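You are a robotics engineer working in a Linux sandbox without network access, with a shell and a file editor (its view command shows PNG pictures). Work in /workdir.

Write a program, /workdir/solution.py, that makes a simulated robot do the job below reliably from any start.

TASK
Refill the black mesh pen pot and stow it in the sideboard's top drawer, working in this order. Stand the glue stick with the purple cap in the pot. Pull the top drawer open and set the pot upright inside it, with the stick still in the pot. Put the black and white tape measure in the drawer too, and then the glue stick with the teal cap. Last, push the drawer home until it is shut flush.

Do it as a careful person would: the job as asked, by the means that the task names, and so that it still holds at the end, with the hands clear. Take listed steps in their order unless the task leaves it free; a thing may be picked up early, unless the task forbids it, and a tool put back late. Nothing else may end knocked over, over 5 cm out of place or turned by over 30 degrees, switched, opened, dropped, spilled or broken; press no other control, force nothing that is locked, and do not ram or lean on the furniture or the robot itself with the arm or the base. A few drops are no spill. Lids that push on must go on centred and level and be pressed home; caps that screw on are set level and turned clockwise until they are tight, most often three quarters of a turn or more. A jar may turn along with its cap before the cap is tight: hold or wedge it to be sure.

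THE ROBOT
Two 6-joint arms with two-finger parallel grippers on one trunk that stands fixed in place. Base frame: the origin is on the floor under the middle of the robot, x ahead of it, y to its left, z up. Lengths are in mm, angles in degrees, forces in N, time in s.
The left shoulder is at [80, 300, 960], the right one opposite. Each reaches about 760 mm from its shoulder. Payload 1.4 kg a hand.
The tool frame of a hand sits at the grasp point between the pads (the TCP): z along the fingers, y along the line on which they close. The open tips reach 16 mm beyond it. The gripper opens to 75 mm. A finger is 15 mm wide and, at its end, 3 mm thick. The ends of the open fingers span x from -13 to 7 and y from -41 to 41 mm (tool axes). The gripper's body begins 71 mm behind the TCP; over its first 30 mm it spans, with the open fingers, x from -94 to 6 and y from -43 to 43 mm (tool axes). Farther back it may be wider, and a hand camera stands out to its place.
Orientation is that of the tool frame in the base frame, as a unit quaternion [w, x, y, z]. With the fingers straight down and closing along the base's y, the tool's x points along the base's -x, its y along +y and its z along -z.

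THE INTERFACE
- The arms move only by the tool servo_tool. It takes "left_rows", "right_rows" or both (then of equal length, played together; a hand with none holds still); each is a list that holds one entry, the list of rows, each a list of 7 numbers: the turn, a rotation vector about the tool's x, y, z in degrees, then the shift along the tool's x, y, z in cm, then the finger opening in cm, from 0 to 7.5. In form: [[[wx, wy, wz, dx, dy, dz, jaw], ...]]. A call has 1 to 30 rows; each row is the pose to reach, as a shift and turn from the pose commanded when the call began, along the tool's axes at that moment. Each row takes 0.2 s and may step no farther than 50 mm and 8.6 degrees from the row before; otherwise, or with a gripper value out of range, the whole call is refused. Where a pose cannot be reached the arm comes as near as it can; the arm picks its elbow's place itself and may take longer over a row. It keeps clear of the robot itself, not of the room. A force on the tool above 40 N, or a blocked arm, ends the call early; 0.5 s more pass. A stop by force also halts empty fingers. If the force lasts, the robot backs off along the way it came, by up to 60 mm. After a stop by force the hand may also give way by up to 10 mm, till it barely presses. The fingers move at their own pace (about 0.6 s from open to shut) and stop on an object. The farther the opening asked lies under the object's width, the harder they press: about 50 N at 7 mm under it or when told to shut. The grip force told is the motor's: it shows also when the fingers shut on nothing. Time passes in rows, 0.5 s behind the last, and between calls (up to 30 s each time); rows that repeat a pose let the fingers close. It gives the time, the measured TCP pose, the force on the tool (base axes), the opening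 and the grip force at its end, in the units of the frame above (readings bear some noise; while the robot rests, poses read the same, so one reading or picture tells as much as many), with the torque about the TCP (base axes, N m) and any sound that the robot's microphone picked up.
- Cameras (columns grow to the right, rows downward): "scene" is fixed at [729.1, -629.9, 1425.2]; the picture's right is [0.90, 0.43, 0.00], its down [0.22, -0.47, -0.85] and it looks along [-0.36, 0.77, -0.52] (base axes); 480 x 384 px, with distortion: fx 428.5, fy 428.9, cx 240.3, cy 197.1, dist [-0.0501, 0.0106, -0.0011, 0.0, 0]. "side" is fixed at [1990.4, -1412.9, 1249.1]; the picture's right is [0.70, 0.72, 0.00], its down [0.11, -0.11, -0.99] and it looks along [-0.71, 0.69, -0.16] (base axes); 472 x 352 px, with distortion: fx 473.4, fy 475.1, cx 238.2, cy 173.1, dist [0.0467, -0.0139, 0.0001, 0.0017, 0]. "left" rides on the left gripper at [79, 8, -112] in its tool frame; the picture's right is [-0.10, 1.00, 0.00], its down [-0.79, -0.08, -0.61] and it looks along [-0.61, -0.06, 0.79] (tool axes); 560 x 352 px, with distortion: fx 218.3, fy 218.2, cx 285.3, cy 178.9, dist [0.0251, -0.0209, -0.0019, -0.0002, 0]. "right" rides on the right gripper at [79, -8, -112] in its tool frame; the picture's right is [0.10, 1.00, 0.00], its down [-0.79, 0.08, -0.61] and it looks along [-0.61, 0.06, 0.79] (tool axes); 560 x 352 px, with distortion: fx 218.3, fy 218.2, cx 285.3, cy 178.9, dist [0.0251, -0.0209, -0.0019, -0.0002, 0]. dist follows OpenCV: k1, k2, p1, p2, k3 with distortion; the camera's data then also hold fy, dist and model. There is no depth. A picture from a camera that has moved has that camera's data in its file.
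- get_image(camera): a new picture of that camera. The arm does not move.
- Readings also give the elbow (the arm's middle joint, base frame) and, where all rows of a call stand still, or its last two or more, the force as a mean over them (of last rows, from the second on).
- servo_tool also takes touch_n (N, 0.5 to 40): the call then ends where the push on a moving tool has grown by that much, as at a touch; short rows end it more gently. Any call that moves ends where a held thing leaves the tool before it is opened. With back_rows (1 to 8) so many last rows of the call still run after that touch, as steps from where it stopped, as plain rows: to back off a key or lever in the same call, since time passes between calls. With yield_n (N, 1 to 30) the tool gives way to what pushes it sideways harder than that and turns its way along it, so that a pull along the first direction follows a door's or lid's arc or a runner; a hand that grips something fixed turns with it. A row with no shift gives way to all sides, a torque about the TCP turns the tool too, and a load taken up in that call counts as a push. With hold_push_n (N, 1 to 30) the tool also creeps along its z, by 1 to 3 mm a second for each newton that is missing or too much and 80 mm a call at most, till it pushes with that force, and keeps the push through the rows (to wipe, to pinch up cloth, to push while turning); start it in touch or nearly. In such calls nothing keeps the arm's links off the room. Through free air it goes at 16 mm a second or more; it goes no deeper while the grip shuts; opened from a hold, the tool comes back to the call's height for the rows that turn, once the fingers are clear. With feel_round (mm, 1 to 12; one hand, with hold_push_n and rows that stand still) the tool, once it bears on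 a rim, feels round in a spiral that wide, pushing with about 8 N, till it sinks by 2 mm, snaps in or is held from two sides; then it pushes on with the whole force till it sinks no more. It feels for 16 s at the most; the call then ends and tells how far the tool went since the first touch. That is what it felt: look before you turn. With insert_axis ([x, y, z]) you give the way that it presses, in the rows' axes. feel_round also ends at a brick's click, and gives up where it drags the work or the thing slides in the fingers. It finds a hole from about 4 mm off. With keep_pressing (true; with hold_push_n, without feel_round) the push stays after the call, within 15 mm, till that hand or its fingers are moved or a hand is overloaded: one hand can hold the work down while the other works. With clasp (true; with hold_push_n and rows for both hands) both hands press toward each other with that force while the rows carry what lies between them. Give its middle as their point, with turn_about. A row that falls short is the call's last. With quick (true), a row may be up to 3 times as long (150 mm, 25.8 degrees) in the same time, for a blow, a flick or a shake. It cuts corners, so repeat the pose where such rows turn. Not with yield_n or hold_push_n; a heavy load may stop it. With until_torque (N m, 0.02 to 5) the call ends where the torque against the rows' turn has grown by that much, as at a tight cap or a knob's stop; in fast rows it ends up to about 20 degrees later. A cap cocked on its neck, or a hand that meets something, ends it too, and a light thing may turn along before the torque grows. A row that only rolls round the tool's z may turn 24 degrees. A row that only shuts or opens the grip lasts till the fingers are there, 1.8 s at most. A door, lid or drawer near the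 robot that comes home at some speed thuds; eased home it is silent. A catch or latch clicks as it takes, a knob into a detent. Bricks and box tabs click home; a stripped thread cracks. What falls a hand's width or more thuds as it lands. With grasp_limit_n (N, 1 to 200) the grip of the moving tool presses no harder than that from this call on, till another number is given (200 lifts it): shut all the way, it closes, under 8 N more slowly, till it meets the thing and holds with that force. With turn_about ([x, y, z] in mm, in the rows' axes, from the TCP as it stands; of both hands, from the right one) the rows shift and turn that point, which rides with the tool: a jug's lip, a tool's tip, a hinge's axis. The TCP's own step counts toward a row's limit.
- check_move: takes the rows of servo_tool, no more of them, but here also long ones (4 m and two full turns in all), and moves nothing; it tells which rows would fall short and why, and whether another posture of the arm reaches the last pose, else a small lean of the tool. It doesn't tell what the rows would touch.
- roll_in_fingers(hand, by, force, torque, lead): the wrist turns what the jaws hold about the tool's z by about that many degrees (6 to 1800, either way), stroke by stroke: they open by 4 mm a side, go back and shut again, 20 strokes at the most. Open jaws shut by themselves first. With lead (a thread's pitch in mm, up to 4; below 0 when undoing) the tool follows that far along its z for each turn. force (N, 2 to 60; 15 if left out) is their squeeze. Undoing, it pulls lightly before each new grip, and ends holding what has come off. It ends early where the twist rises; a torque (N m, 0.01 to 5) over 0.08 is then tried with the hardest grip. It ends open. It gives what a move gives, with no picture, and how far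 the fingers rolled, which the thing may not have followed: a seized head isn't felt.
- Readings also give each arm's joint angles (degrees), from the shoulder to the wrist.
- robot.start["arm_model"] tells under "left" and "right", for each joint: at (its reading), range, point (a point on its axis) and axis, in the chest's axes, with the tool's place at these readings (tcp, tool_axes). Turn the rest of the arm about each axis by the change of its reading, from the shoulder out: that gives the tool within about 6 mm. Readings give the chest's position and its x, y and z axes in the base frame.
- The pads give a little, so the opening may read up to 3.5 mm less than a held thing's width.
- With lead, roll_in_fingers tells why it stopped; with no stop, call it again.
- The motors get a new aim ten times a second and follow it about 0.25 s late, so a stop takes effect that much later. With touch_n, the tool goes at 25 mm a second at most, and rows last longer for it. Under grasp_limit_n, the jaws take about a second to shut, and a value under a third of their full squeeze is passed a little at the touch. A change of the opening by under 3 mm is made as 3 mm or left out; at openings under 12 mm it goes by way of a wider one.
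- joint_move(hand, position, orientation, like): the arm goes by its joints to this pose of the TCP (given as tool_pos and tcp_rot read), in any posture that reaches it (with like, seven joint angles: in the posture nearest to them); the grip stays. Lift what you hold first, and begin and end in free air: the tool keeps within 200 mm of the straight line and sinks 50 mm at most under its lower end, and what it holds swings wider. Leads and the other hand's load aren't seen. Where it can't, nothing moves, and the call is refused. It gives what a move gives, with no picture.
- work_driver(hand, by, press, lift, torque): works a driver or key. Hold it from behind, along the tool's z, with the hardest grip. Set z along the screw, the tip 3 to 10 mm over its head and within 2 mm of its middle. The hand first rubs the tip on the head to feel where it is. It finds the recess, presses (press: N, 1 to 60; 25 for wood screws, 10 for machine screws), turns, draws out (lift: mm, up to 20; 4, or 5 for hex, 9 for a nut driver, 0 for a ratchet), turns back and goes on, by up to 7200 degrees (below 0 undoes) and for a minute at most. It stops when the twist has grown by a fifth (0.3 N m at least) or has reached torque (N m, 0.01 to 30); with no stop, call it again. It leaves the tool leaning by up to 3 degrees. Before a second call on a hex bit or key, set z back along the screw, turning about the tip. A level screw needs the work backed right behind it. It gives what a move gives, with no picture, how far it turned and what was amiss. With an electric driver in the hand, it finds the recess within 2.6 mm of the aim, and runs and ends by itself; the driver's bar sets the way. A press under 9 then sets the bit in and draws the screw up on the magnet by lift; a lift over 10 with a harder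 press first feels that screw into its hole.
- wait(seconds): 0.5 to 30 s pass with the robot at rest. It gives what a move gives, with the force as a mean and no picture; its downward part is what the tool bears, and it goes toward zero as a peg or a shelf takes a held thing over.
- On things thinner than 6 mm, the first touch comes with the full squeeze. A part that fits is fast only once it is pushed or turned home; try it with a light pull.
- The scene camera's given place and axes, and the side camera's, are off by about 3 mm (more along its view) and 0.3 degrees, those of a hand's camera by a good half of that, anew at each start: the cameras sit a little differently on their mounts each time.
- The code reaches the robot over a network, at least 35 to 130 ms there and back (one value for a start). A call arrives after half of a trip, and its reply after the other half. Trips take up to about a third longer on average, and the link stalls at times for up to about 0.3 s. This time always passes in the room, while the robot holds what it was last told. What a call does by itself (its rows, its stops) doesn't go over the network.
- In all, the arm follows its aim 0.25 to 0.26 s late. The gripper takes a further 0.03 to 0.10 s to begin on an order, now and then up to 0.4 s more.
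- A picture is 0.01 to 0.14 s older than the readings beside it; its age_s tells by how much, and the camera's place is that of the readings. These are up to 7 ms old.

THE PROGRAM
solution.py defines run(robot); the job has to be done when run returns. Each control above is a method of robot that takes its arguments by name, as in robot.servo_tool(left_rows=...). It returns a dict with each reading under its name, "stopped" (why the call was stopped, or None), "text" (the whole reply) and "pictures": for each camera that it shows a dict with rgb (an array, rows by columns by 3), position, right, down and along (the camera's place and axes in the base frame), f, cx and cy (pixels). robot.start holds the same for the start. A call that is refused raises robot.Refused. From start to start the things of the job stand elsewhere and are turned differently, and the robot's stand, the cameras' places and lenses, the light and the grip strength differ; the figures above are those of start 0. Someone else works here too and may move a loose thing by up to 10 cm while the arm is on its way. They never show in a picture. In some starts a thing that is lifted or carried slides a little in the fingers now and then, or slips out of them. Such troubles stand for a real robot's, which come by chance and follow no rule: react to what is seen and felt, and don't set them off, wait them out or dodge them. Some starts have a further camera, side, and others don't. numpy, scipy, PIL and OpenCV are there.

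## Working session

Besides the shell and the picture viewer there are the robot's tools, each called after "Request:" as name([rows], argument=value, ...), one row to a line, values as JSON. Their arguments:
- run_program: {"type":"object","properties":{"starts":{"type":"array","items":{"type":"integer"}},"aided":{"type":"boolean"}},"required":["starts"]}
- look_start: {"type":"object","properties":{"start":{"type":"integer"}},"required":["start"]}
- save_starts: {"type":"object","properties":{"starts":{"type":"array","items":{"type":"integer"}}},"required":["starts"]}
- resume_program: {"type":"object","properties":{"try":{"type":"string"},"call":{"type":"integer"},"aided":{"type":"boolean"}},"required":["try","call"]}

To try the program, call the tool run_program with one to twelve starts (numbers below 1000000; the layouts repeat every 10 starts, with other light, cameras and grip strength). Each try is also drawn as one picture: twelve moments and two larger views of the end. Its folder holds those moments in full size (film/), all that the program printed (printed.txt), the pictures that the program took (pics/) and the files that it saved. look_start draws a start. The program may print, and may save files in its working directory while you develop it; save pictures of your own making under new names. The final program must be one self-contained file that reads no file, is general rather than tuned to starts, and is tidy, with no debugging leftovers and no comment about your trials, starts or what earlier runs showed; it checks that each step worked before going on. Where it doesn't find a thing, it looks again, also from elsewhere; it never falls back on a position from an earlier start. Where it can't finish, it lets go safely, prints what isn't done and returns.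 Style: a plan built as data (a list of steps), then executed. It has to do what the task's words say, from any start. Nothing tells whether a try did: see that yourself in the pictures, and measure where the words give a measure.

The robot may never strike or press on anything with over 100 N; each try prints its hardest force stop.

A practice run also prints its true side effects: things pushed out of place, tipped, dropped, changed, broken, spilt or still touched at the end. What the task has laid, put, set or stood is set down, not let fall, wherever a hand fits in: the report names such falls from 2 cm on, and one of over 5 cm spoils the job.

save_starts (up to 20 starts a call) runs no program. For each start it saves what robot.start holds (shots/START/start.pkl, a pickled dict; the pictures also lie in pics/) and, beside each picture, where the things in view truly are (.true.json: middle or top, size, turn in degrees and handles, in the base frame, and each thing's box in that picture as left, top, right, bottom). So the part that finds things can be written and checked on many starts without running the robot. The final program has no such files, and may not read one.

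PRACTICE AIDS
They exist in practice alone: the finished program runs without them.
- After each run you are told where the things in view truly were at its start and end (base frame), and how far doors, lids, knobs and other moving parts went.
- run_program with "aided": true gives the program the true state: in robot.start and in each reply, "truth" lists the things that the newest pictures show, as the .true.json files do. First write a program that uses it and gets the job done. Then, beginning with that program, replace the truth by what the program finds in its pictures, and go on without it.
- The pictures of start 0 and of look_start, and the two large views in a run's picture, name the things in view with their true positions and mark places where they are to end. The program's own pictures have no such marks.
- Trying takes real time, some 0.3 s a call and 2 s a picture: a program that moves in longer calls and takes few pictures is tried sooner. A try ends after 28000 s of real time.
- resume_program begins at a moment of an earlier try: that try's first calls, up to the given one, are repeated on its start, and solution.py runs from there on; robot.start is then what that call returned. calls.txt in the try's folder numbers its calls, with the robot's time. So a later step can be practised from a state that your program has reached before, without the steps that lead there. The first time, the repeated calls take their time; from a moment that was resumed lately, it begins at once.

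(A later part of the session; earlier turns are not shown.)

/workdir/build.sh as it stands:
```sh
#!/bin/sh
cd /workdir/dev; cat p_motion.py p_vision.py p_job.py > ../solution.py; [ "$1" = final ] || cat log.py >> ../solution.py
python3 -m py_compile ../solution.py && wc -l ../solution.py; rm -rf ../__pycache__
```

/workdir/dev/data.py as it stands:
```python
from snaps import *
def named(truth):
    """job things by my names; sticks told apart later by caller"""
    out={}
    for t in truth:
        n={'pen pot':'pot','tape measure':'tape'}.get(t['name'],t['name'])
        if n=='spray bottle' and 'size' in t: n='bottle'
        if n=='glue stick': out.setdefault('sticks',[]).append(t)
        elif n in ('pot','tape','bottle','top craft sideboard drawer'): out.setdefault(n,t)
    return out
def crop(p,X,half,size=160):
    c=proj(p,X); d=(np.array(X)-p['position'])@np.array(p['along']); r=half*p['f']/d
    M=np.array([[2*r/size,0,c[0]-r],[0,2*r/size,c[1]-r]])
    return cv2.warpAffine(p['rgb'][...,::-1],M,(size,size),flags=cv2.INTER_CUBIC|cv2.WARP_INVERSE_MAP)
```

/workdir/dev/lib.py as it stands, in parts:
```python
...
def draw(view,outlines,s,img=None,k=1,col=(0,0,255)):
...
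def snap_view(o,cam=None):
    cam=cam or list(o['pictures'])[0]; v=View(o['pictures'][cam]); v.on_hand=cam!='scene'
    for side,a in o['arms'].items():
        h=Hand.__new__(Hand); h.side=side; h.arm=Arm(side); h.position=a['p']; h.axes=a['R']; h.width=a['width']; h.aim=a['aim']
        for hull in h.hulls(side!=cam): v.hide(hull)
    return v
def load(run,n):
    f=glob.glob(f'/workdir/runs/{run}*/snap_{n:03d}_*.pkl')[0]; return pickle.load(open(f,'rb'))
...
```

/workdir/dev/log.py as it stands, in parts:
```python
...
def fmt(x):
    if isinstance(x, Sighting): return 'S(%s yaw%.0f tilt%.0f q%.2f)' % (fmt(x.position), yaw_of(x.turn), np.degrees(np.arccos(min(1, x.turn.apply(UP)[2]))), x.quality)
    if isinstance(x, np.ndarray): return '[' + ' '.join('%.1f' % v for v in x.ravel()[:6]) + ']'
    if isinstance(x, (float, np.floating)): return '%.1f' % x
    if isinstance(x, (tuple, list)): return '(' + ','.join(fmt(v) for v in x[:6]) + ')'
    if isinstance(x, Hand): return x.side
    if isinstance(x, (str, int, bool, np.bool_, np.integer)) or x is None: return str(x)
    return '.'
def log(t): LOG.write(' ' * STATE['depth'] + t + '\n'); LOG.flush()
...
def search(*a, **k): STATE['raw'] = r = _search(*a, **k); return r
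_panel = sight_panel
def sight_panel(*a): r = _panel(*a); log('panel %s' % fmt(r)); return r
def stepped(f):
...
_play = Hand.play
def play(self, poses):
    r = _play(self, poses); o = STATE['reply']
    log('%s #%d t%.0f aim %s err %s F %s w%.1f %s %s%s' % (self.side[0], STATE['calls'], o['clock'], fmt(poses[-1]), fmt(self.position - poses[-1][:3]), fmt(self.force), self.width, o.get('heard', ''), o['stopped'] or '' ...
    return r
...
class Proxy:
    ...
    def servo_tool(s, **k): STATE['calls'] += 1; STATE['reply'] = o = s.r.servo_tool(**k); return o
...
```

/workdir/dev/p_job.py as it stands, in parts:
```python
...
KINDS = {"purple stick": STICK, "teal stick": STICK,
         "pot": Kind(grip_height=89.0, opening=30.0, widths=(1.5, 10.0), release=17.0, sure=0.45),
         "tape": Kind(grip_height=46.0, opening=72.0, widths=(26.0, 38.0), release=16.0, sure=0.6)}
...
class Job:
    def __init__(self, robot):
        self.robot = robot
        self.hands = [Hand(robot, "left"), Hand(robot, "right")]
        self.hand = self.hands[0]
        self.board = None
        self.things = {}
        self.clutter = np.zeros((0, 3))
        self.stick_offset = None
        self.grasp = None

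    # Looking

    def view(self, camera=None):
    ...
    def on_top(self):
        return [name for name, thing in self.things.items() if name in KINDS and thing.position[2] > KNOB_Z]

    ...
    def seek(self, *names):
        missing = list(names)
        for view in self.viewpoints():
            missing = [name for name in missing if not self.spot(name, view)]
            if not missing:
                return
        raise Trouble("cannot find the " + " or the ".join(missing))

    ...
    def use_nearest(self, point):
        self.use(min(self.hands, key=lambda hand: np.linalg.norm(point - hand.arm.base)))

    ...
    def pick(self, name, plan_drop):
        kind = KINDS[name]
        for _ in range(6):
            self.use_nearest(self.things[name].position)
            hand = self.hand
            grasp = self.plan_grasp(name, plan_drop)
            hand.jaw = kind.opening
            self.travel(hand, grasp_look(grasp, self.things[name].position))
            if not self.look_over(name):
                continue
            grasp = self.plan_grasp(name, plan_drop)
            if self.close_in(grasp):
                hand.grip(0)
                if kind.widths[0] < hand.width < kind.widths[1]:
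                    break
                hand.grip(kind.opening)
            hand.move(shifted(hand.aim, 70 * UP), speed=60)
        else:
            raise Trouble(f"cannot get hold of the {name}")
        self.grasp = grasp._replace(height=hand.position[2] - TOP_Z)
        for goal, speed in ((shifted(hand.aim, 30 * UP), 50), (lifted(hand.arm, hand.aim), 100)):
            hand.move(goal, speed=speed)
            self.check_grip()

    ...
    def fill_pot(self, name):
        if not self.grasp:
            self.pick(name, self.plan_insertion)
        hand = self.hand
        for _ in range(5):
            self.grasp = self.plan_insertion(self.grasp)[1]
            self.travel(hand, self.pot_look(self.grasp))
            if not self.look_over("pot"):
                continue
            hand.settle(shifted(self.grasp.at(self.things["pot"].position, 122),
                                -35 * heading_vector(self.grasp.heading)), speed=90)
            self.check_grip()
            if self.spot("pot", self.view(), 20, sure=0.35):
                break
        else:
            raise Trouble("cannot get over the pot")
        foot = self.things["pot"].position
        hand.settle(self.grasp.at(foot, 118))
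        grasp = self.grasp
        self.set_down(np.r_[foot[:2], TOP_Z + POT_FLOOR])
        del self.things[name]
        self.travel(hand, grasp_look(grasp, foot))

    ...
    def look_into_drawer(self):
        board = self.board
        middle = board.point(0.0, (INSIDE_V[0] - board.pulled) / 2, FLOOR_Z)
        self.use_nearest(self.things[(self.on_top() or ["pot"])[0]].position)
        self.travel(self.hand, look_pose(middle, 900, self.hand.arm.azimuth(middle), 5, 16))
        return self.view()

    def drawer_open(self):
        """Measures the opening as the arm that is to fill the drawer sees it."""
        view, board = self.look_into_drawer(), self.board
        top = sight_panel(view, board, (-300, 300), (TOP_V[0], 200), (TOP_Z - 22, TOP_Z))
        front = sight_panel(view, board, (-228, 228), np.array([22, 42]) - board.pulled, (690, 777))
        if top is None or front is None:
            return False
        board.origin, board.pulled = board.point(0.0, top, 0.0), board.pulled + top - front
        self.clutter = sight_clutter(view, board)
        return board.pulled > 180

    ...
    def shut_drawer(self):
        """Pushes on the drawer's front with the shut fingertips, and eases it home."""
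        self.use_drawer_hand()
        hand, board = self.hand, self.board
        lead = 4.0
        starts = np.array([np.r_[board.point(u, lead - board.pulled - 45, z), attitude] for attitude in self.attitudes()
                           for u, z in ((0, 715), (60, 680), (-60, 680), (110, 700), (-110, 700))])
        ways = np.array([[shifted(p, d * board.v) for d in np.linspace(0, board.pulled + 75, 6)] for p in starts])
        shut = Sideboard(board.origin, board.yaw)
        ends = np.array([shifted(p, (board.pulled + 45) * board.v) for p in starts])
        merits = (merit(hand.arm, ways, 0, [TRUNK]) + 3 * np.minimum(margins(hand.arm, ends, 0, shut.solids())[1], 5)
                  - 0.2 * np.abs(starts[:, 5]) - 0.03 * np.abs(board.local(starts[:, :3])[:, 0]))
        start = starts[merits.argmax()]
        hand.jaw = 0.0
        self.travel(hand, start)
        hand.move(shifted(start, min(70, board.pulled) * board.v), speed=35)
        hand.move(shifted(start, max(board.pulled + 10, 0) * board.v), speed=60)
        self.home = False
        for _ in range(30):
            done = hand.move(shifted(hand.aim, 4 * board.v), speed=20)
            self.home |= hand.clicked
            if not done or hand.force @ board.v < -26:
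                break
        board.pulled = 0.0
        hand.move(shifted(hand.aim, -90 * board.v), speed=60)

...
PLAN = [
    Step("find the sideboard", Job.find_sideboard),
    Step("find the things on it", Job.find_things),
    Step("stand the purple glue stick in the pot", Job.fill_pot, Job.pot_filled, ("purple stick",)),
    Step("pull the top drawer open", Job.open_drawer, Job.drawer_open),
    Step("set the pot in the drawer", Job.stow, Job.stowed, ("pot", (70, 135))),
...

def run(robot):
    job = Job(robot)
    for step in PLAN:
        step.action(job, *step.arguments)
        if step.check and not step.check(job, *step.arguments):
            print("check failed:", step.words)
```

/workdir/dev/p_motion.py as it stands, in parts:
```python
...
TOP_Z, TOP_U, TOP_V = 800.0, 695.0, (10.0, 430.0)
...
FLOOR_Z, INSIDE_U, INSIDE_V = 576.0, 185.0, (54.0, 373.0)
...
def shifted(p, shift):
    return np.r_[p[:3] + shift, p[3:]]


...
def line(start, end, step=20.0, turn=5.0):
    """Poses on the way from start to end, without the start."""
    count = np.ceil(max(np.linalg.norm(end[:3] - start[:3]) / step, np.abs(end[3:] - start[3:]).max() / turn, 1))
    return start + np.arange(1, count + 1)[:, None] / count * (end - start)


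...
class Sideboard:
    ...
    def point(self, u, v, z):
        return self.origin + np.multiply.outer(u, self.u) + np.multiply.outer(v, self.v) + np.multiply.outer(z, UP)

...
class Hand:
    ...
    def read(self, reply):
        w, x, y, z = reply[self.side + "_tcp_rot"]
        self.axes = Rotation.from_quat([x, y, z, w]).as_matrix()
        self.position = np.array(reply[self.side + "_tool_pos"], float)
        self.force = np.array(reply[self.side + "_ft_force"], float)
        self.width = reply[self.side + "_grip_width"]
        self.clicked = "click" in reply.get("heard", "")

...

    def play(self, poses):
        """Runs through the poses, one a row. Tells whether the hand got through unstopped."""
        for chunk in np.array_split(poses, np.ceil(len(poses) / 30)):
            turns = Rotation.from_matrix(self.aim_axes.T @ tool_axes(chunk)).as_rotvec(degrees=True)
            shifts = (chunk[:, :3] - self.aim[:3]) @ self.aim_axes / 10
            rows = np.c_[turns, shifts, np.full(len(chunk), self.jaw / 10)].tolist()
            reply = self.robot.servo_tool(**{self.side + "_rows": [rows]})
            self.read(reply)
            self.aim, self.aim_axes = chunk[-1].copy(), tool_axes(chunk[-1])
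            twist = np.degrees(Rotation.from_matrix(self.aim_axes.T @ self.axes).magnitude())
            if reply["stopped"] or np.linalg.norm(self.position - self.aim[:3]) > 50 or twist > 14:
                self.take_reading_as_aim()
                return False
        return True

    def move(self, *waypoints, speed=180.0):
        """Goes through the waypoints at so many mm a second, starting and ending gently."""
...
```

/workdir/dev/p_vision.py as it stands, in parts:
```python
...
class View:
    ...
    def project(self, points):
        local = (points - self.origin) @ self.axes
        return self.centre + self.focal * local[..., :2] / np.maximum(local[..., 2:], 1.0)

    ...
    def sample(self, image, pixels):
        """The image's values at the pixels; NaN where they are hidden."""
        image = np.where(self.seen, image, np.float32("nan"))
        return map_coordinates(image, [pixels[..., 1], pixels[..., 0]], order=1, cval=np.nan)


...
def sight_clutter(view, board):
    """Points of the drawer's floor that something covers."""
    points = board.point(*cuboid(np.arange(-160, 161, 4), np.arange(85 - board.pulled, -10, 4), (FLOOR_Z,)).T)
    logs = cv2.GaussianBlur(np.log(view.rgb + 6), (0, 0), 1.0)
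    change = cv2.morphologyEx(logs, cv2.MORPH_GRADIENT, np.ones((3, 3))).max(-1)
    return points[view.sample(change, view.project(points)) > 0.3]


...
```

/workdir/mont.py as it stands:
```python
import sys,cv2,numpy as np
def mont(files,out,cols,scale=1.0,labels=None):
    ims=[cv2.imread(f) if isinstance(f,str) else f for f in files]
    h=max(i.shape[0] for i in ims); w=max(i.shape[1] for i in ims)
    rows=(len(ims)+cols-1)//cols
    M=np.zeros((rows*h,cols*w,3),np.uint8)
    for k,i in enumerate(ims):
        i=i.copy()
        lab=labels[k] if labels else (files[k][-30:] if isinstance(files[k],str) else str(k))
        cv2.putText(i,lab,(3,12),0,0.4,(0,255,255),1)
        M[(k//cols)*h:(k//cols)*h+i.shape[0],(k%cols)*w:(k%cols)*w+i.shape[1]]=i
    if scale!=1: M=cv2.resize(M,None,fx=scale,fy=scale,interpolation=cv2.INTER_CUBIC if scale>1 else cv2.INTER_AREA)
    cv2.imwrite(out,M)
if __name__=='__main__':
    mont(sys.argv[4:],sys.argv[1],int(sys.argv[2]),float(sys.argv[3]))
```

View /workdir/view/a.png

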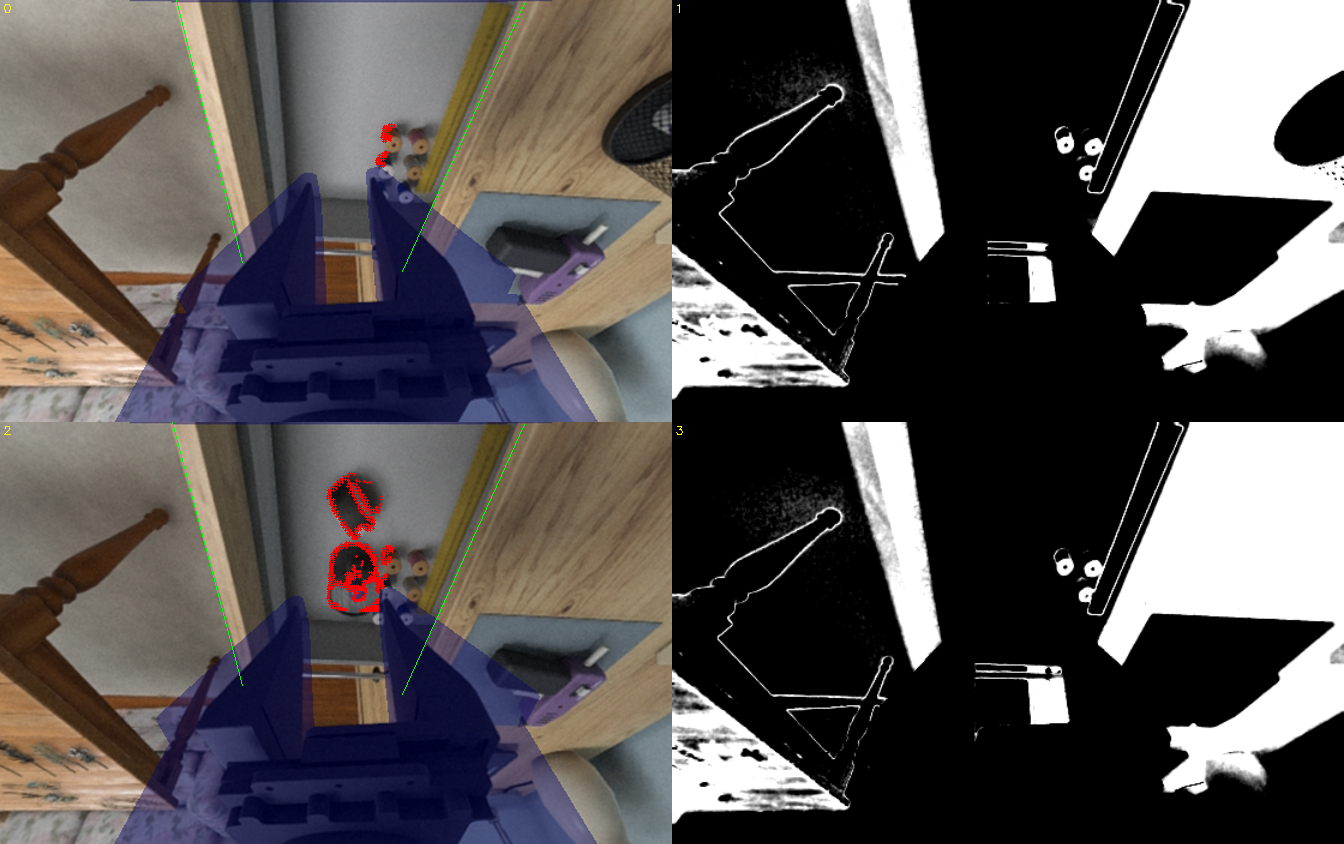

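```bash
cd /workdir/dev && python3 - <<'E'
s=open('p_vision.py').read()
s=s.replace('''    """Points of the drawer's floor that something covers."""''','''    """Points of the drawer's floor that are not seen to be clear."""''')
s=s.replace("return points[view.sample(change, view.project(points)) > 0.3]","return points[~(view.sample(change, view.project(points)) < 0.3)]")
open('p_vision.py','w').write(s)

s=open('p_motion.py').read()
s=s.replace('''    def play(self, poses):
        """Runs through the poses, one a row. Tells whether the hand got through unstopped."""''','''    def play(self, poses, **options):
        """Runs through the poses, one a row. Tells whether the hand got through unstopped."""''')
s=s.replace('''servo_tool(**{self.side + "_rows": [rows]})''','''servo_tool(**{self.side + "_rows": [rows]}, **options)''')
open('p_motion.py','w').write(s)

s=open('p_job.py').read()
s=s.replace('''        top = sight_panel(view, board, (-300, 300), (TOP_V[0], 200), (TOP_Z - 22, TOP_Z))
        front = sight_panel(view, board, (-228, 228), np.array([22, 42]) - board.pulled, (690, 777))
        if top is None or front is None:
            return False
        board.origin, board.pulled = board.point(0.0, top, 0.0), board.pulled + top - front
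''','''        top = sight_edge(view, board, np.arange(-35.0, 56.0, 2), 778)
        front = sight_edge(view, board, np.arange(-330.0, -50.0, 2), 777)
        if top is None or front is None:
            return False
        board.origin, board.pulled = board.point(0.0, top - TOP_V[0], 0.0), top - TOP_V[0] + 22 - front
''')
s=s.replace('''        middle = board.point(0.0, (INSIDE_V[0] - board.pulled) / 2, FLOOR_Z)
        self.use_nearest(self.things[(self.on_top() or ["pot"])[0]].position)
''','''        middle = board.point(20.0, (INSIDE_V[0] - board.pulled) / 2, FLOOR_Z)
        if self.on_top():
            self.use_nearest(self.things[self.on_top()[0]].position)
        self.hand.jaw = 75.0
''')
s=s.replace('''        self.home = False
        for _ in range(30):
            done = hand.move(shifted(hand.aim, 4 * board.v), speed=20)
            self.home |= hand.clicked
            if not done or hand.force @ board.v < -26:
                break
''','''        for _ in range(5):
            done = hand.play(line(hand.aim, shifted(hand.aim, 30 * board.v), step=1.0), touch_n=12)
            self.home |= hand.clicked
            if self.home or not done:
                break
''')
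s=s.replace('''        self.grasp = None

    # Looking''','''        self.grasp = None
        self.home = False

    # Looking''')
s=s.replace('''        kind = KINDS[name]
        for _ in range(6):
''','''        kind = KINDS[name]
        if name not in self.on_top():
            self.seek(name)
        for _ in range(6):
''')
a=s.index('def run(robot)')
s=s[:a]+'''def carry_out(job, step):
    for _ in range(4):
        try:
            step.action(job, *step.arguments)
            if step.check is None or step.check(job, *step.arguments):
                return True
            print(f"{step.words}: the check failed")
        except (Trouble, job.robot.Refused) as trouble:
            print(f"{step.words}: {trouble}")
    return False


def run(robot):
    job = Job(robot)
    for index, step in enumerate(PLAN):
        if not carry_out(job, step):
            print("Not done: " + "; ".join(later.words for later in PLAN[index:]))
            return
'''
open('p_job.py','w').write(s)

s=open('log.py').read()
s=s.replace('''_panel = sight_panel
def sight_panel(*a): r = _panel(*a); log('panel %s' % fmt(r)); return r''','''_edge = sight_edge
def sight_edge(*a): r = _edge(*a); log('edge %s' % fmt(r)); return r''')
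s=s.replace('''def play(self, poses):
    r = _play(self, poses);''','''def play(self, poses, **k):
    r = _play(self, poses, **k);''')
s=s.replace("o['stopped'] or ''","(o['stopped'] or '')[:110]")
open('log.py','w').write(s)
E
cd .. && ./build.sh
```

```text
1166 ../solution.py
```

Request:
run_program(starts=[1,2,3,4,5], aided=true)

```text
start 1: the program ran to its end; ended at 62 s after 42 calls; force stops 0; side effects: none; picture: runs/009_start1/film.png
truly, at the start (base frame, mm): glue stick middle [596.0, 360.0, 848.0], turned 125.0 degrees; pen pot middle [489.0, 289.0, 849.0], turned -114.0 degrees; top craft sideboard drawer middle [639.0, 215.0, 630.0], slid to 0.0 (shut 0.0, open 308.0); tape measure middle [313.0, 517.0, 833.0], turned 53.0 degrees; glue stick middle [408.0, 554.0, 848.0], turned -158.0 degrees; sponge middle [410.0, 368.0, 816.0]; spray bottle trigger middle [568.0, 577.0, 1025.0], turned to -0.0 degrees (shut 0.0, open 20.0); spray bottle middle [594.0, 552.0, 935.0], turned -45.0 degrees
truly, at the end (base frame, mm): glue stick middle [491.0, 296.0, 852.0], turned 127.0 degrees; pen pot middle [489.0, 290.0, 849.0], turned -113.0 degrees; top craft sideboard drawer middle [639.0, 215.0, 630.0], slid to 0.0 (shut 0.0, open 308.0); tape measure middle [313.0, 517.0, 833.0], turned 53.0 degrees; glue stick middle [408.0, 554.0, 848.0], turned -158.0 degrees; sponge middle [410.0, 368.0, 816.0]
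truly, parts that move: top craft sideboard drawer slides from 0 (shut) to 308 (open) mm: 0 at the start, 0 to 0 on the way, 0 at the end; spray bottle trigger turns from 0 (shut) to 20 (open) degrees: -0 at the start, -0 to -0 on the way, -0 at the end; hot glue stick slides from 0 (shut) to 29 (open) mm: 0 at the start, 0 to 0 on the way, 0 at the end; glue gun switch slides from 0 (shut) to 10 (open) mm: 0 at the start, 0 to 0 on the way, 0 at the end; glue gun trigger slides from 0 (shut) to 10 (open) mm: -0 at the start, -0 to -0 on the way, -0 at the end
pull the top drawer open: the left arm was stopped on its way
pull the top drawer open: the left arm was stopped on its way
pull the top drawer open: the left arm was stopped on its way
pull the top drawer open: the left arm was stopped on its way
Not done: pull the top drawer open; set the pot in the drawer; put the tape measure in the drawer; put the teal glue stick in the drawer; push the drawer shut; take the hands clear

start 2: the program ran to its end; ended at 135 s after 108 calls; force stops 0; side effects: none; picture: runs/009_start2/film.png
truly, at the start (base frame, mm): glue stick middle [554.0, 366.0, 848.0], turned 100.0 degrees; pen pot middle [485.0, 286.0, 849.0], turned -142.0 degrees; top craft sideboard drawer middle [604.0, 250.0, 630.0], slid to 0.0 (shut 0.0, open 308.0); tape measure middle [362.0, 511.0, 833.0], turned 62.0 degrees; glue stick middle [342.0, 582.0, 848.0], turned -118.0 degrees; sponge middle [375.0, 403.0, 816.0]; spray bottle trigger middle [533.0, 613.0, 1025.0], turned to -0.0 degrees (shut 0.0, open 20.0); spray bottle middle [559.0, 587.0, 935.0], turned -45.0 degrees; tip of the white bud sprig middle [383.0, -719.0, 726.0], turned to -0.0 degrees (shut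 0.0, open 30.0)
truly, at the end (base frame, mm): glue stick middle [477.0, 289.0, 852.0], turned 73.0 degrees; pen pot middle [485.0, 286.0, 849.0], turned -141.0 degrees; top craft sideboard drawer middle [604.0, 250.0, 630.0], slid to 0.0 (shut 0.0, open 308.0); tape measure middle [362.0, 511.0, 833.0], turned 62.0 degrees; glue stick middle [342.0, 582.0, 848.0], turned -118.0 degrees; sponge middle [375.0, 403.0, 816.0]; silicone glue mat middle [658.0, 177.0, 801.0], turned -135.0 degrees; glue gun trigger middle [652.0, 184.0, 818.0], slid to -0.0 (shut 0.0, open 10.0); cordless glue gun middle [662.0, 172.0, 818.0], turned -45.0 degrees; hot glue stick middle [635.0, 256.0, 818.0], slid to 0.0 (shut 0.0, open 29.0); glue gun switch middle [659.0, 230.0, 838.0], slid to 0.0 (shut 0.0, open 10.0); spray bottle trigger middle [533.0, 613.0, 1025.0], turned to -0.0 degrees (shut 0.0, open 20.0); middle craft sideboard drawer middle [604.0, 250.0, 394.0], slid to 0.0 (shut 0.0, open 308.0); spray bottle middle [559.0, 587.0, 935.0], turned -45.0 degrees; craft scale middle [834.0, -14.0, 809.0], turned -45.0 degrees
truly, parts that move: top craft sideboard drawer slides from 0 (shut) to 308 (open) mm: 0 at the start, 0 to 0 on the way, 0 at the end; spray bottle trigger turns from 0 (shut) to 20 (open) degrees: -0 at the start, -0 to -0 on the way, -0 at the end; tip of the white bud sprig turns from 0 (shut) to 30 (open) degrees: -0 at the start, -0 to -0 on the way, -0 at the end; hot glue stick slides from 0 (shut) to 29 (open) mm: 0 at the start, 0 to 0 on the way, 0 at the end; glue gun switch slides from 0 (shut) to 10 (open) mm: 0 at the start, 0 to 0 on the way, 0 at the end; glue gun trigger slides from 0 (shut) to 10 (open) mm: -0 at the start, -0 to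 -0 on the way, -0 at the end; middle craft sideboard drawer slides from 0 (shut) to 308 (open) mm: 0 at the start, 0 to 0 on the way, 0 at the end
pull the top drawer open: lost sight of the drawer's knob
pull the top drawer open: lost sight of the drawer's knob
pull the top drawer open: lost sight of the drawer's knob
pull the top drawer open: lost sight of the drawer's knob
Not done: pull the top drawer open; set the pot in the drawer; put the tape measure in the drawer; put the teal glue stick in the drawer; push the drawer shut; take the hands clear

start 3: the program ran to its end; ended at 174 s after 128 calls; force stops 0; side effects: none; picture: runs/009_start3/film.png
truly, at the start (base frame, mm): glue stick middle [506.0, 390.0, 848.0], turned -155.0 degrees; pen pot middle [526.0, 212.0, 849.0], turned 141.0 degrees; top craft sideboard drawer middle [675.0, 180.0, 630.0], slid to 0.0 (shut 0.0, open 308.0); tape measure middle [271.0, 517.0, 833.0], turned -173.0 degrees; glue stick middle [492.0, 498.0, 848.0], turned -178.0 degrees; sponge middle [445.0, 332.0, 816.0]; spray bottle trigger middle [603.0, 542.0, 1025.0], turned to -0.0 degrees (shut 0.0, open 20.0); spray bottle middle [629.0, 516.0, 935.0], turned -45.0 degrees
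truly, at the end (base frame, mm): glue stick middle [519.0, 216.0, 852.0], turned -176.0 degrees; pen pot middle [526.0, 212.0, 849.0], turned 141.0 degrees; top craft sideboard drawer middle [494.0, -1.0, 630.0], slid to 256.0 (shut 0.0, open 308.0); top craft sideboard drawer inside top [534.0, 39.0, 576.0], turned -45.0 degrees; tape measure middle [271.0, 517.0, 833.0], turned -173.0 degrees; glue stick middle [492.0, 498.0, 848.0], turned -178.0 degrees; sponge middle [445.0, 332.0, 816.0]; spray bottle trigger middle [603.0, 542.0, 1025.0], turned to -0.0 degrees (shut 0.0, open 20.0); spray bottle middle [629.0, 516.0, 935.0], turned -45.0 degrees
truly, parts that move: top craft sideboard drawer slides from 0 (shut) to 308 (open) mm: 0 at the start, 0 to 259.3 on the way, 256 at the end; spray bottle trigger turns from 0 (shut) to 20 (open) degrees: -0 at the start, -0 to -0 on the way, -0 at the end; hot glue stick slides from 0 (shut) to 29 (open) mm: 0 at the start, 0 to 0 on the way, 0 at the end; glue gun switch slides from 0 (shut) to 10 (open) mm: 0 at the start, 0 to 0 on the way, 0 at the end; glue gun trigger slides from 0 (shut) to 10 (open) mm: -0 at the start, -0 to -0 on the way, -0 at the end; middle craft sideboard drawer slides from 0 (shut) to 308 (open) mm: 0 at the start, 0 to 0 on the way, 0 at the end
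pull the top drawer open: the check failed
pull the top drawer open: the right arm was stopped on its way
pull the top drawer open: the right arm was stopped on its way
pull the top drawer open: the right arm was stopped on its way
Not done: pull the top drawer open; set the pot in the drawer; put the tape measure in the drawer; put the teal glue stick in the drawer; push the drawer shut; take the hands clear

start 4: the program ran to its end; ended at 160 s after 122 calls; force stops 0; side effects: none; picture: runs/009_start4/film.png
truly, at the start (base frame, mm): glue stick middle [636.0, 395.0, 848.0], turned -59.0 degrees; pen pot middle [531.0, 166.0, 849.0], turned -38.0 degrees; top craft sideboard drawer middle [675.0, 180.0, 630.0], slid to 0.0 (shut 0.0, open 308.0); tape measure middle [373.0, 480.0, 833.0], turned 158.0 degrees; glue stick middle [521.0, 411.0, 848.0], turned 175.0 degrees; sponge middle [445.0, 332.0, 816.0]; spray bottle trigger middle [603.0, 542.0, 1025.0], turned to -0.0 degrees (shut 0.0, open 20.0); spray bottle middle [629.0, 516.0, 935.0], turned -45.0 degrees
truly, at the end (base frame, mm): glue stick middle [529.0, 170.0, 852.0], turned -105.0 degrees; pen pot middle [530.0, 165.0, 849.0], turned -39.0 degrees; top craft sideboard drawer middle [675.0, 180.0, 630.0], slid to 0.0 (shut 0.0, open 308.0); tape measure middle [373.0, 480.0, 833.0], turned 158.0 degrees; glue stick middle [521.0, 411.0, 848.0], turned 175.0 degrees; sponge middle [445.0, 332.0, 816.0]; silicone glue mat middle [728.0, 106.0, 801.0], turned -135.0 degrees; glue gun trigger middle [722.0, 114.0, 818.0], slid to -0.0 (shut 0.0, open 10.0); cordless glue gun middle [733.0, 101.0, 818.0], turned -45.0 degrees; hot glue stick middle [706.0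, 185.0, 818.0], slid to 0.0 (shut 0.0, open 29.0); glue gun switch middle [729.0, 159.0, 838.0], slid to 0.0 (shut 0.0, open 10.0); middle craft sideboard drawer middle [675.0, 180.0, 394.0], slid to 0.0 (shut 0.0, open 308.0); spray bottle trigger middle [603.0, 542.0, 1025.0], turned to -0.0 degrees (shut 0.0, open 20.0); spray bottle middle [629.0, 516.0, 935.0], turned -45.0 degrees; craft scale middle [905.0, -85.0, 809.0], turned -45.0 degrees
truly, parts that move: top craft sideboard drawer slides from 0 (shut) to 308 (open) mm: 0 at the start, 0 to 0 on the way, 0 at the end; spray bottle trigger turns from 0 (shut) to 20 (open) degrees: -0 at the start, -0 to -0 on the way, -0 at the end; hot glue stick slides from 0 (shut) to 29 (open) mm: 0 at the start, 0 to 0 on the way, 0 at the end; glue gun switch slides from 0 (shut) to 10 (open) mm: 0 at the start, 0 to 0 on the way, 0 at the end; glue gun trigger slides from 0 (shut) to 10 (open) mm: -0 at the start, -0 to -0 on the way, -0 at the end; middle craft sideboard drawer slides from 0 (shut) to 308 (open) mm: 0 at the start, 0 to 0 on the way, 0 at the end; craft scale tare button slides from 0 (shut) to 2 (open) mm: -0 at the start, -0 to -0 on the way, -0 at the end
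pull the top drawer open: lost sight of the drawer's knob
pull the top drawer open: lost sight of the drawer's knob
pull the top drawer open: lost sight of the drawer's knob
pull the top drawer open: lost sight of the drawer's knob
Not done: pull the top drawer open; set the pot in the drawer; put the tape measure in the drawer; put the teal glue stick in the drawer; push the drawer shut; take the hands clear

start 5: the program ran to its end; ended at 328 s after 188 calls; force stops 0; side effects: none; picture: runs/009_start5/film.png
truly, at the start (base frame, mm): glue stick middle [482.0, 421.0, 848.0], turned -102.0 degrees; pen pot middle [527.0, 244.0, 849.0], turned -132.0 degrees; top craft sideboard drawer middle [639.0, 215.0, 630.0], slid to 0.0 (shut 0.0, open 308.0); tape measure middle [396.0, 527.0, 833.0], turned 91.0 degrees; glue stick middle [525.0, 371.0, 848.0], turned 1.0 degrees; sponge middle [410.0, 368.0, 816.0]; spray bottle trigger middle [568.0, 577.0, 1025.0], turned to -0.0 degrees (shut 0.0, open 20.0); spray bottle middle [594.0, 552.0, 935.0], turned -45.0 degrees
truly, at the end (base frame, mm): glue stick middle [635.0, 139.0, 628.0], turned -72.0 degrees; pen pot middle [640.0, 134.0, 624.0], turned -147.0 degrees; top craft sideboard drawer middle [619.0, 194.0, 630.0], slid to 29.2 (shut 0.0, open 308.0); tape measure middle [620.0, 233.0, 609.0], turned -60.0 degrees; glue stick middle [561.0, 189.0, 624.0], turned -48.0 degrees; sponge middle [410.0, 368.0, 816.0]; spray bottle trigger middle [568.0, 577.0, 1025.0], turned to -0.0 degrees (shut 0.0, open 20.0); silicone glue mat middle [693.0, 141.0, 801.0], turned -135.0 degrees; glue gun trigger middle [687.0, 149.0, 818.0], slid to -0.0 (shut 0.0, open 10.0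); spray bottle middle [594.0, 552.0, 935.0], turned -45.0 degrees; cordless glue gun middle [697.0, 136.0, 818.0], turned -45.0 degrees; hot glue stick middle [671.0, 220.0, 818.0], slid to 0.0 (shut 0.0, open 29.0); glue gun switch middle [694.0, 195.0, 838.0], slid to 0.0 (shut 0.0, open 10.0)
truly, parts that move: top craft sideboard drawer slides from 0 (shut) to 308 (open) mm: 0 at the start, 0 to 257.2 on the way, 29.2 at the end; spray bottle trigger turns from 0 (shut) to 20 (open) degrees: -0 at the start, -0 to -0 on the way, -0 at the end; hot glue stick slides from 0 (shut) to 29 (open) mm: 0 at the start, 0 to 0 on the way, 0 at the end; glue gun switch slides from 0 (shut) to 10 (open) mm: 0 at the start, 0 to 0 on the way, 0 at the end; glue gun trigger slides from 0 (shut) to 10 (open) mm: -0 at the start, -0 to -0 on the way, -0 at the end; middle craft sideboard drawer slides from 0 (shut) to 308 (open) mm: 0 at the start, 0 to 0 on the way, 0 at the end; craft scale tare button slides from 0 (shut) to 2 (open) mm: -0 at the start, -0 to -0 on the way, -0 at the end
push the drawer shut: the check failed
push the drawer shut: the check failed
push the drawer shut: the check failed
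push the drawer shut: the check failed
Not done: push the drawer shut; take the hands clear
```

```bash
cd /workdir/runs; f(){ grep -v '^ *T ' 009_start$1/log.txt | sed -n "/$2/,\$p" | head -$3 | cut -c1-$4; echo ------; }; f 1 '=== pot_filled (' 14 220; f 2 '=== open_drawer (' 22 140;  f 4 '=== open_drawer (' 22 140; f 3 '=== drawer_open (' 16 220; f 5 '=== shut_drawer (' 26 240
```

```text
=== pot_filled (purple stick)
snap 9 left
< spot (pot,.,140) True S([484.3 294.8 794.2] yaw175 tilt0 q0.68) raw S([483.3 288.1 794.1] yaw175 tilt3 q0.68)
< spot_stick_in_pot (.) True [11.3 3.9 0.0] raw S([495.1 294.4 791.8] yaw0 tilt3 q0.76)
=== pot_filled -> True board ([210.7 395.3 0.0],-45.1,0.0)
=== open_drawer ()
> travel (left,[54.8 240.1 760.0 44.9 45.0 0.0])
 l #39 t60 aim [54.8 240.1 760.0 44.9 45.0 0.0] err [112.3 -16.0 207.4] F [0.3 1.3 -2.0] w62.3   RESYNC
 !! TROUBLE the left arm was stopped on its way
=== open_drawer ()
> travel (left,[54.8 240.1 760.0 44.9 45.0 0.0])
 l #40 t60 aim [54.8 240.1 760.0 44.9 45.0 0.0] err [112.7 -17.4 208.7] F [0.1 0.8 -1.6] w62.3   RESYNC
 !! TROUBLE the left arm was stopped on its way
=== open_drawer ()
------
=== open_drawer ()
> travel (left,[270.0 390.0 1040.0 20.0 20.0 0.0])
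 l #42 t59 aim [270.0 390.0 1040.0 20.0 20.0 0.0] err [0.8 0.2 -3.8] F [0.5 -0.8 -2.0] w33.5  
> travel (right,[329.8 -1.6 760.0 45.2 45.0 0.0])
 r #43 t63 aim [329.8 -1.6 760.0 45.2 45.0 0.0] err [2.1 0.9 4.5] F [-1.1 -0.2 3.2] w62.1  
 snap 10 right
< spot_knob ([484.8 154.5 660.0],knobs,(300,0,54),0.6) [494.1 159.5 659.1] 
> travel (right,[427.1 92.0 659.1 55.2 57.0 27.0])
 r #45 t66 aim [427.1 92.0 659.1 55.2 57.0 27.0] err [0.4 2.5 4.5] F [-3.0 -1.4 4.0] w62.1  
r #46 t66 aim [427.1 92.0 659.1 55.2 57.0 27.0] err [0.5 2.5 4.6] F [-3.1 -1.3 3.6] w62.1  
r #47 t67 aim [426.6 89.6 654.5 55.2 57.0 27.0] err [-0.8 1.0 2.3] F [-2.8 -0.9 3.6] w62.1  
r #48 t68 aim [427.9 91.0 656.7 55.2 57.0 27.0] err [-1.1 0.4 1.1] F [-2.4 -1.4 3.0] w62.1  
 snap 11 right
< spot_knob ([487.0 152.4 659.1],knob,(42,20,42),0.4) [492.4 143.6 666.8] 
r #50 t70 aim [465.6 116.6 666.8 55.2 57.0 27.0] err [1.5 3.2 5.6] F [-3.6 -1.3 2.5] w62.1  
r #51 t71 aim [464.2 113.5 661.1 55.2 57.0 27.0] err [1.3 3.5 5.2] F [-3.2 -1.4 2.5] w62.1  
 snap 12 right
< spot_knob ([492.4 143.6 666.8],knob,(18,0,18),0.4) [494.0 141.1 665.1] 
r #53 t74 aim [491.2 138.3 665.1 55.2 57.0 27.0] err [1.6 1.6 7.0] F [-5.3 -3.5 3.7] w62.1  
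r #54 t74 aim [489.6 136.7 658.1 55.2 57.0 27.0] err [-0.0 0.4 4.0] F [-3.6 -2.4 3.0] w62.1  
r #55 t75 aim [491.2 137.9 661.1 55.2 57.0 27.0] err [-0.7 0.0 2.2] F [-3.7 -2.8 3.2] w62.1  
 snap 13 right
------
=== open_drawer ()
> travel (left,[270.0 390.0 1040.0 20.0 20.0 0.0])
 l #64 t89 aim [270.0 390.0 1040.0 20.0 20.0 0.0] err [-0.3 -0.8 -0.1] F [0.5 -2.8 -0.4] w33.5  
> travel (right,[416.9 -92.2 760.0 45.2 45.0 0.0])
 r #65 t93 aim [416.9 -92.2 760.0 45.2 45.0 0.0] err [0.2 -2.0 2.5] F [-1.6 -1.3 3.3] w62.0  
 snap 17 right
< spot_knob ([571.9 63.9 660.0],knobs,(300,0,54),0.6) [567.7 71.2 674.7] 
> travel (right,[506.2 9.3 674.7 45.2 57.0 0.0])
 r #67 t96 aim [506.2 9.3 674.7 45.2 57.0 0.0] err [1.2 -2.2 4.3] F [-3.1 -2.1 2.7] w62.0  
r #68 t97 aim [506.2 9.3 674.7 45.2 57.0 0.0] err [1.2 -2.2 4.3] F [-2.8 -2.4 3.3] w62.0  
r #69 t98 aim [505.1 11.5 670.5 45.2 57.0 0.0] err [0.6 -1.7 3.5] F [-1.9 -2.8 3.8] w62.0  
 snap 18 right
< spot_knob ([566.1 69.6 674.7],knob,(42,20,42),0.4) [563.4 74.1 671.7] 
r #71 t100 aim [536.6 47.2 671.7 45.2 57.0 0.0] err [2.7 -0.2 6.9] F [-4.0 -3.2 3.7] w62.0  
r #72 t101 aim [534.0 47.4 664.7 45.2 57.0 0.0] err [1.0 -0.6 5.2] F [-2.8 -3.0 2.7] w62.0  
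 snap 19 right
< spot_knob ([563.4 74.1 671.7],knob,(18,0,18),0.4) [562.7 75.3 671.0] 
r #74 t103 aim [559.9 72.4 671.0 45.2 57.0 0.0] err [2.6 -0.5 7.0] F [-3.4 -3.5 2.8] w62.0  
r #75 t104 aim [557.3 72.9 664.0 45.2 57.0 0.0] err [1.1 -1.5 4.5] F [-4.6 -3.3 3.5] w62.0  
r #76 t105 aim [558.8 73.9 666.5 45.2 57.0 0.0] err [1.9 -0.4 5.1] F [-3.8 -2.9 2.7] w62.0  
 snap 20 right
< spot_knob ([562.7 75.3 671.0],knob,(18,0,18),0.4) None 
------
=== drawer_open ()
> travel (right,[270.0 -390.0 1040.0 -20.0 20.0 0.0])
> travel (left,[426.2 34.6 900.0 -35.9 5.0 0.0])
 l #61 t94 aim [426.2 34.6 900.0 -35.9 5.0 0.0] err [-1.0 2.7 2.9] F [-5.1 4.1 -1.5] w75.0  
snap 14 left
edge -31.0
edge None
=== drawer_open -> False board ([548.4 78.8 0.0],-45.0,265.5)
=== open_drawer ()
> travel (left,[270.0 390.0 1040.0 20.0 20.0 0.0])
 l #63 t97 aim [270.0 390.0 1040.0 20.0 20.0 0.0] err [0.2 1.1 -2.4] F [-1.7 -1.7 -2.9] w75.0  
> travel (right,[300.6 -169.0 660.0 55.0 57.0 0.0])
 r #64 t102 aim [300.6 -169.0 660.0 55.0 57.0 0.0] err [9.8 3.4 44.4] F [-1.4 0.9 -2.0] w62.2  
r #65 t103 aim [300.6 -169.0 660.0 55.0 57.0 0.0] err [7.9 2.8 42.8] F [-2.3 0.7 -5.2] w62.2  
 snap 15 right
< spot_knob ([360.7 -108.9 660.0],knob,(42,20,42),0.4) [373.5 -108.1 681.1] 
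------
=== shut_drawer ()
> travel (left,[270.0 390.0 1040.0 20.0 20.0 0.0])
 l #160 t248 aim [270.0 390.0 1040.0 20.0 20.0 0.0] err [-0.9 -0.4 -5.6] F [-0.1 -1.1 -2.2] w74.6  
> travel (right,[383.9 -197.0 700.0 44.9 57.0 0.0])
 r #161 t252 aim [383.9 -197.0 700.0 44.9 57.0 0.0] err [-0.5 -0.3 0.4] F [0.0 -0.4 2.8] w0.0  
r #162 t256 aim [433.4 -147.5 700.0 44.9 57.0 0.0] err [-2.5 -2.1 -1.3] F [-1.7 -2.1 0.0] w0.0  
r #163 t260 aim [575.7 -5.6 700.0 44.9 57.0 0.0] err [-26.0 -27.3 -27.7] F [-13.2 -10.7 6.9] w0.0  
r #165 t268 aim [596.9 15.6 700.0 44.9 57.0 0.0] err [-25.1 -27.5 -28.2] F [-14.9 -12.2 9.1] w0.0  
r #167 t275 aim [618.2 36.8 700.0 44.9 57.0 0.0] err [-22.9 -25.9 -27.7] F [-14.2 -11.6 8.0] w0.0  
r #168 t276 aim [639.4 58.0 700.0 44.9 57.0 0.0] err [-47.1 -50.5 -30.5] F [-0.1 0.0 1.4] w0.0  stopped in row 3 (right hand): the force on the tool changed by as much as was asked; the commanded pose now l RESYNC
r #169 t279 aim [528.6 -56.1 669.5 43.9 47.3 2.7] err [-1.7 2.3 -8.1] F [2.1 2.3 -3.0] w0.0  
=== shut_drawer -> None board ([519.9 94.2 0.0],-45.1,0.0)
=== drawer_shut ()
> travel (right,[364.2 -61.2 760.0 44.9 45.0 0.0])
 r #170 t283 aim [364.2 -61.2 760.0 44.9 45.0 0.0] err [0.1 1.7 -3.8] F [3.5 0.8 -0.9] w62.4  
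=== drawer_shut -> False board ([519.9 94.2 0.0],-45.1,0.0)
=== shut_drawer ()
> travel (right,[490.9 65.2 715.0 44.9 57.0 0.0])
 r #171 t285 aim [490.9 65.2 715.0 44.9 57.0 0.0] err [1.9 1.7 6.5] F [-2.3 -3.0 1.7] w0.0  
r #172 t286 aim [490.9 65.2 715.0 44.9 57.0 0.0] err [1.9 1.6 6.4] F [-1.9 -2.8 2.5] w0.0  
r #173 t287 aim [498.0 72.3 715.0 44.9 57.0 0.0] err [4.3 2.8 8.4] F [-2.6 -2.5 1.9] w0.0  
r #174 t292 aim [519.2 93.5 715.0 44.9 57.0 0.0] err [-3.1 -5.4 7.7] F [0.3 0.5 1.1] w0.0  stopped in row 24 (right hand): the force on the tool changed by as much as was asked; the commanded pose now  RESYNC
r #175 t295 aim [452.4 24.5 722.7 45.2 58.3 -0.7] err [-2.6 -1.4 -8.8] F [1.4 2.0 -3.7] w0.0  
=== shut_drawer -> None board ([519.9 94.2 0.0],-45.1,0.0)
=== drawer_shut ()
> travel (right,[364.2 -61.2 760.0 44.9 45.0 0.0])
------
```

```bash
cd /workdir/dev; grep -n -A3 -m2 '^ *39\b' ../runs/009_start1/calls.txt | cut -c1-400; grep '^ *r #' ../runs/009_start5/log.txt | sed -n '8,20p' | cut -c1-130; cat > m.py <<'E'
# m.py cols scale run:n run:n ...
from lib import *
from util import mont
cols,k=int(sys.argv[1]),float(sys.argv[2]); ims=[]
for a in sys.argv[3:]:
    run,n=a.split(':'); ims.append(draw(snap_view(load(run,int(n))),[],None,k=k))
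mont(ims,'/workdir/view/a.png',cols,1,labels=sys.argv[3:])
E
python3 m.py 2 1.2 009_start1:1 009_start2:13 009_start4:20 009_start3:14
```

```text
39:39 59.6 s servo_tool
40-40 60.5 s servo_tool
41-41 61.5 s servo_tool
42-42 62.4 s servo_tool
r #52 t74 aim [507.3 77.9 647.4 54.9 57.0 9.0] err [1.1 -1.5 2.8] F [-1.9 -1.9 2.1] w62.1  
r #54 t76 aim [530.3 102.4 655.4 54.9 57.0 9.0] err [2.1 -0.2 7.3] F [-4.1 -4.1 3.3] w62.1  
r #55 t77 aim [528.1 102.6 648.1 54.9 57.0 9.0] err [1.7 -0.3 6.3] F [-2.9 -2.0 3.4] w62.1  
r #57 t78 aim [528.1 102.6 648.1 54.9 57.0 9.0] err [3.0 -0.7 6.2] F [-1.3 -1.2 3.4] w35.2  
r #58 t83 aim [329.9 -95.2 648.1 54.9 57.0 9.0] err [15.3 11.9 4.0] F [4.8 11.4 0.9] w35.2  
r #59 t85 aim [338.1 -87.0 648.1 54.9 57.0 9.0] err [7.0 4.2 3.6] F [-1.9 5.9 0.7] w35.2  
r #60 t86 aim [338.1 -87.0 648.1 54.9 57.0 9.0] err [0.1 -0.2 -1.0] F [-1.0 0.7 -1.3] w70.1  
r #61 t88 aim [333.7 -102.5 697.5 54.9 57.0 9.0] err [-0.5 -0.9 -2.4] F [-1.1 1.7 -4.6] w70.1  
 r #62 t93 aim [270.0 -390.0 1040.0 -20.0 20.0 0.0] err [-0.5 1.2 -0.8] F [-1.2 1.3 -2.8] w70.1  
 r #161 t252 aim [383.9 -197.0 700.0 44.9 57.0 0.0] err [-0.5 -0.3 0.4] F [0.0 -0.4 2.8] w0.0  
r #162 t256 aim [433.4 -147.5 700.0 44.9 57.0 0.0] err [-2.5 -2.1 -1.3] F [-1.7 -2.1 0.0] w0.0  
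r #163 t260 aim [575.7 -5.6 700.0 44.9 57.0 0.0] err [-26.0 -27.3 -27.7] F [-13.2 -10.7 6.9] w0.0  
r #165 t268 aim [596.9 15.6 700.0 44.9 57.0 0.0] err [-25.1 -27.5 -28.2] F [-14.9 -12.2 9.1] w0.0  
```

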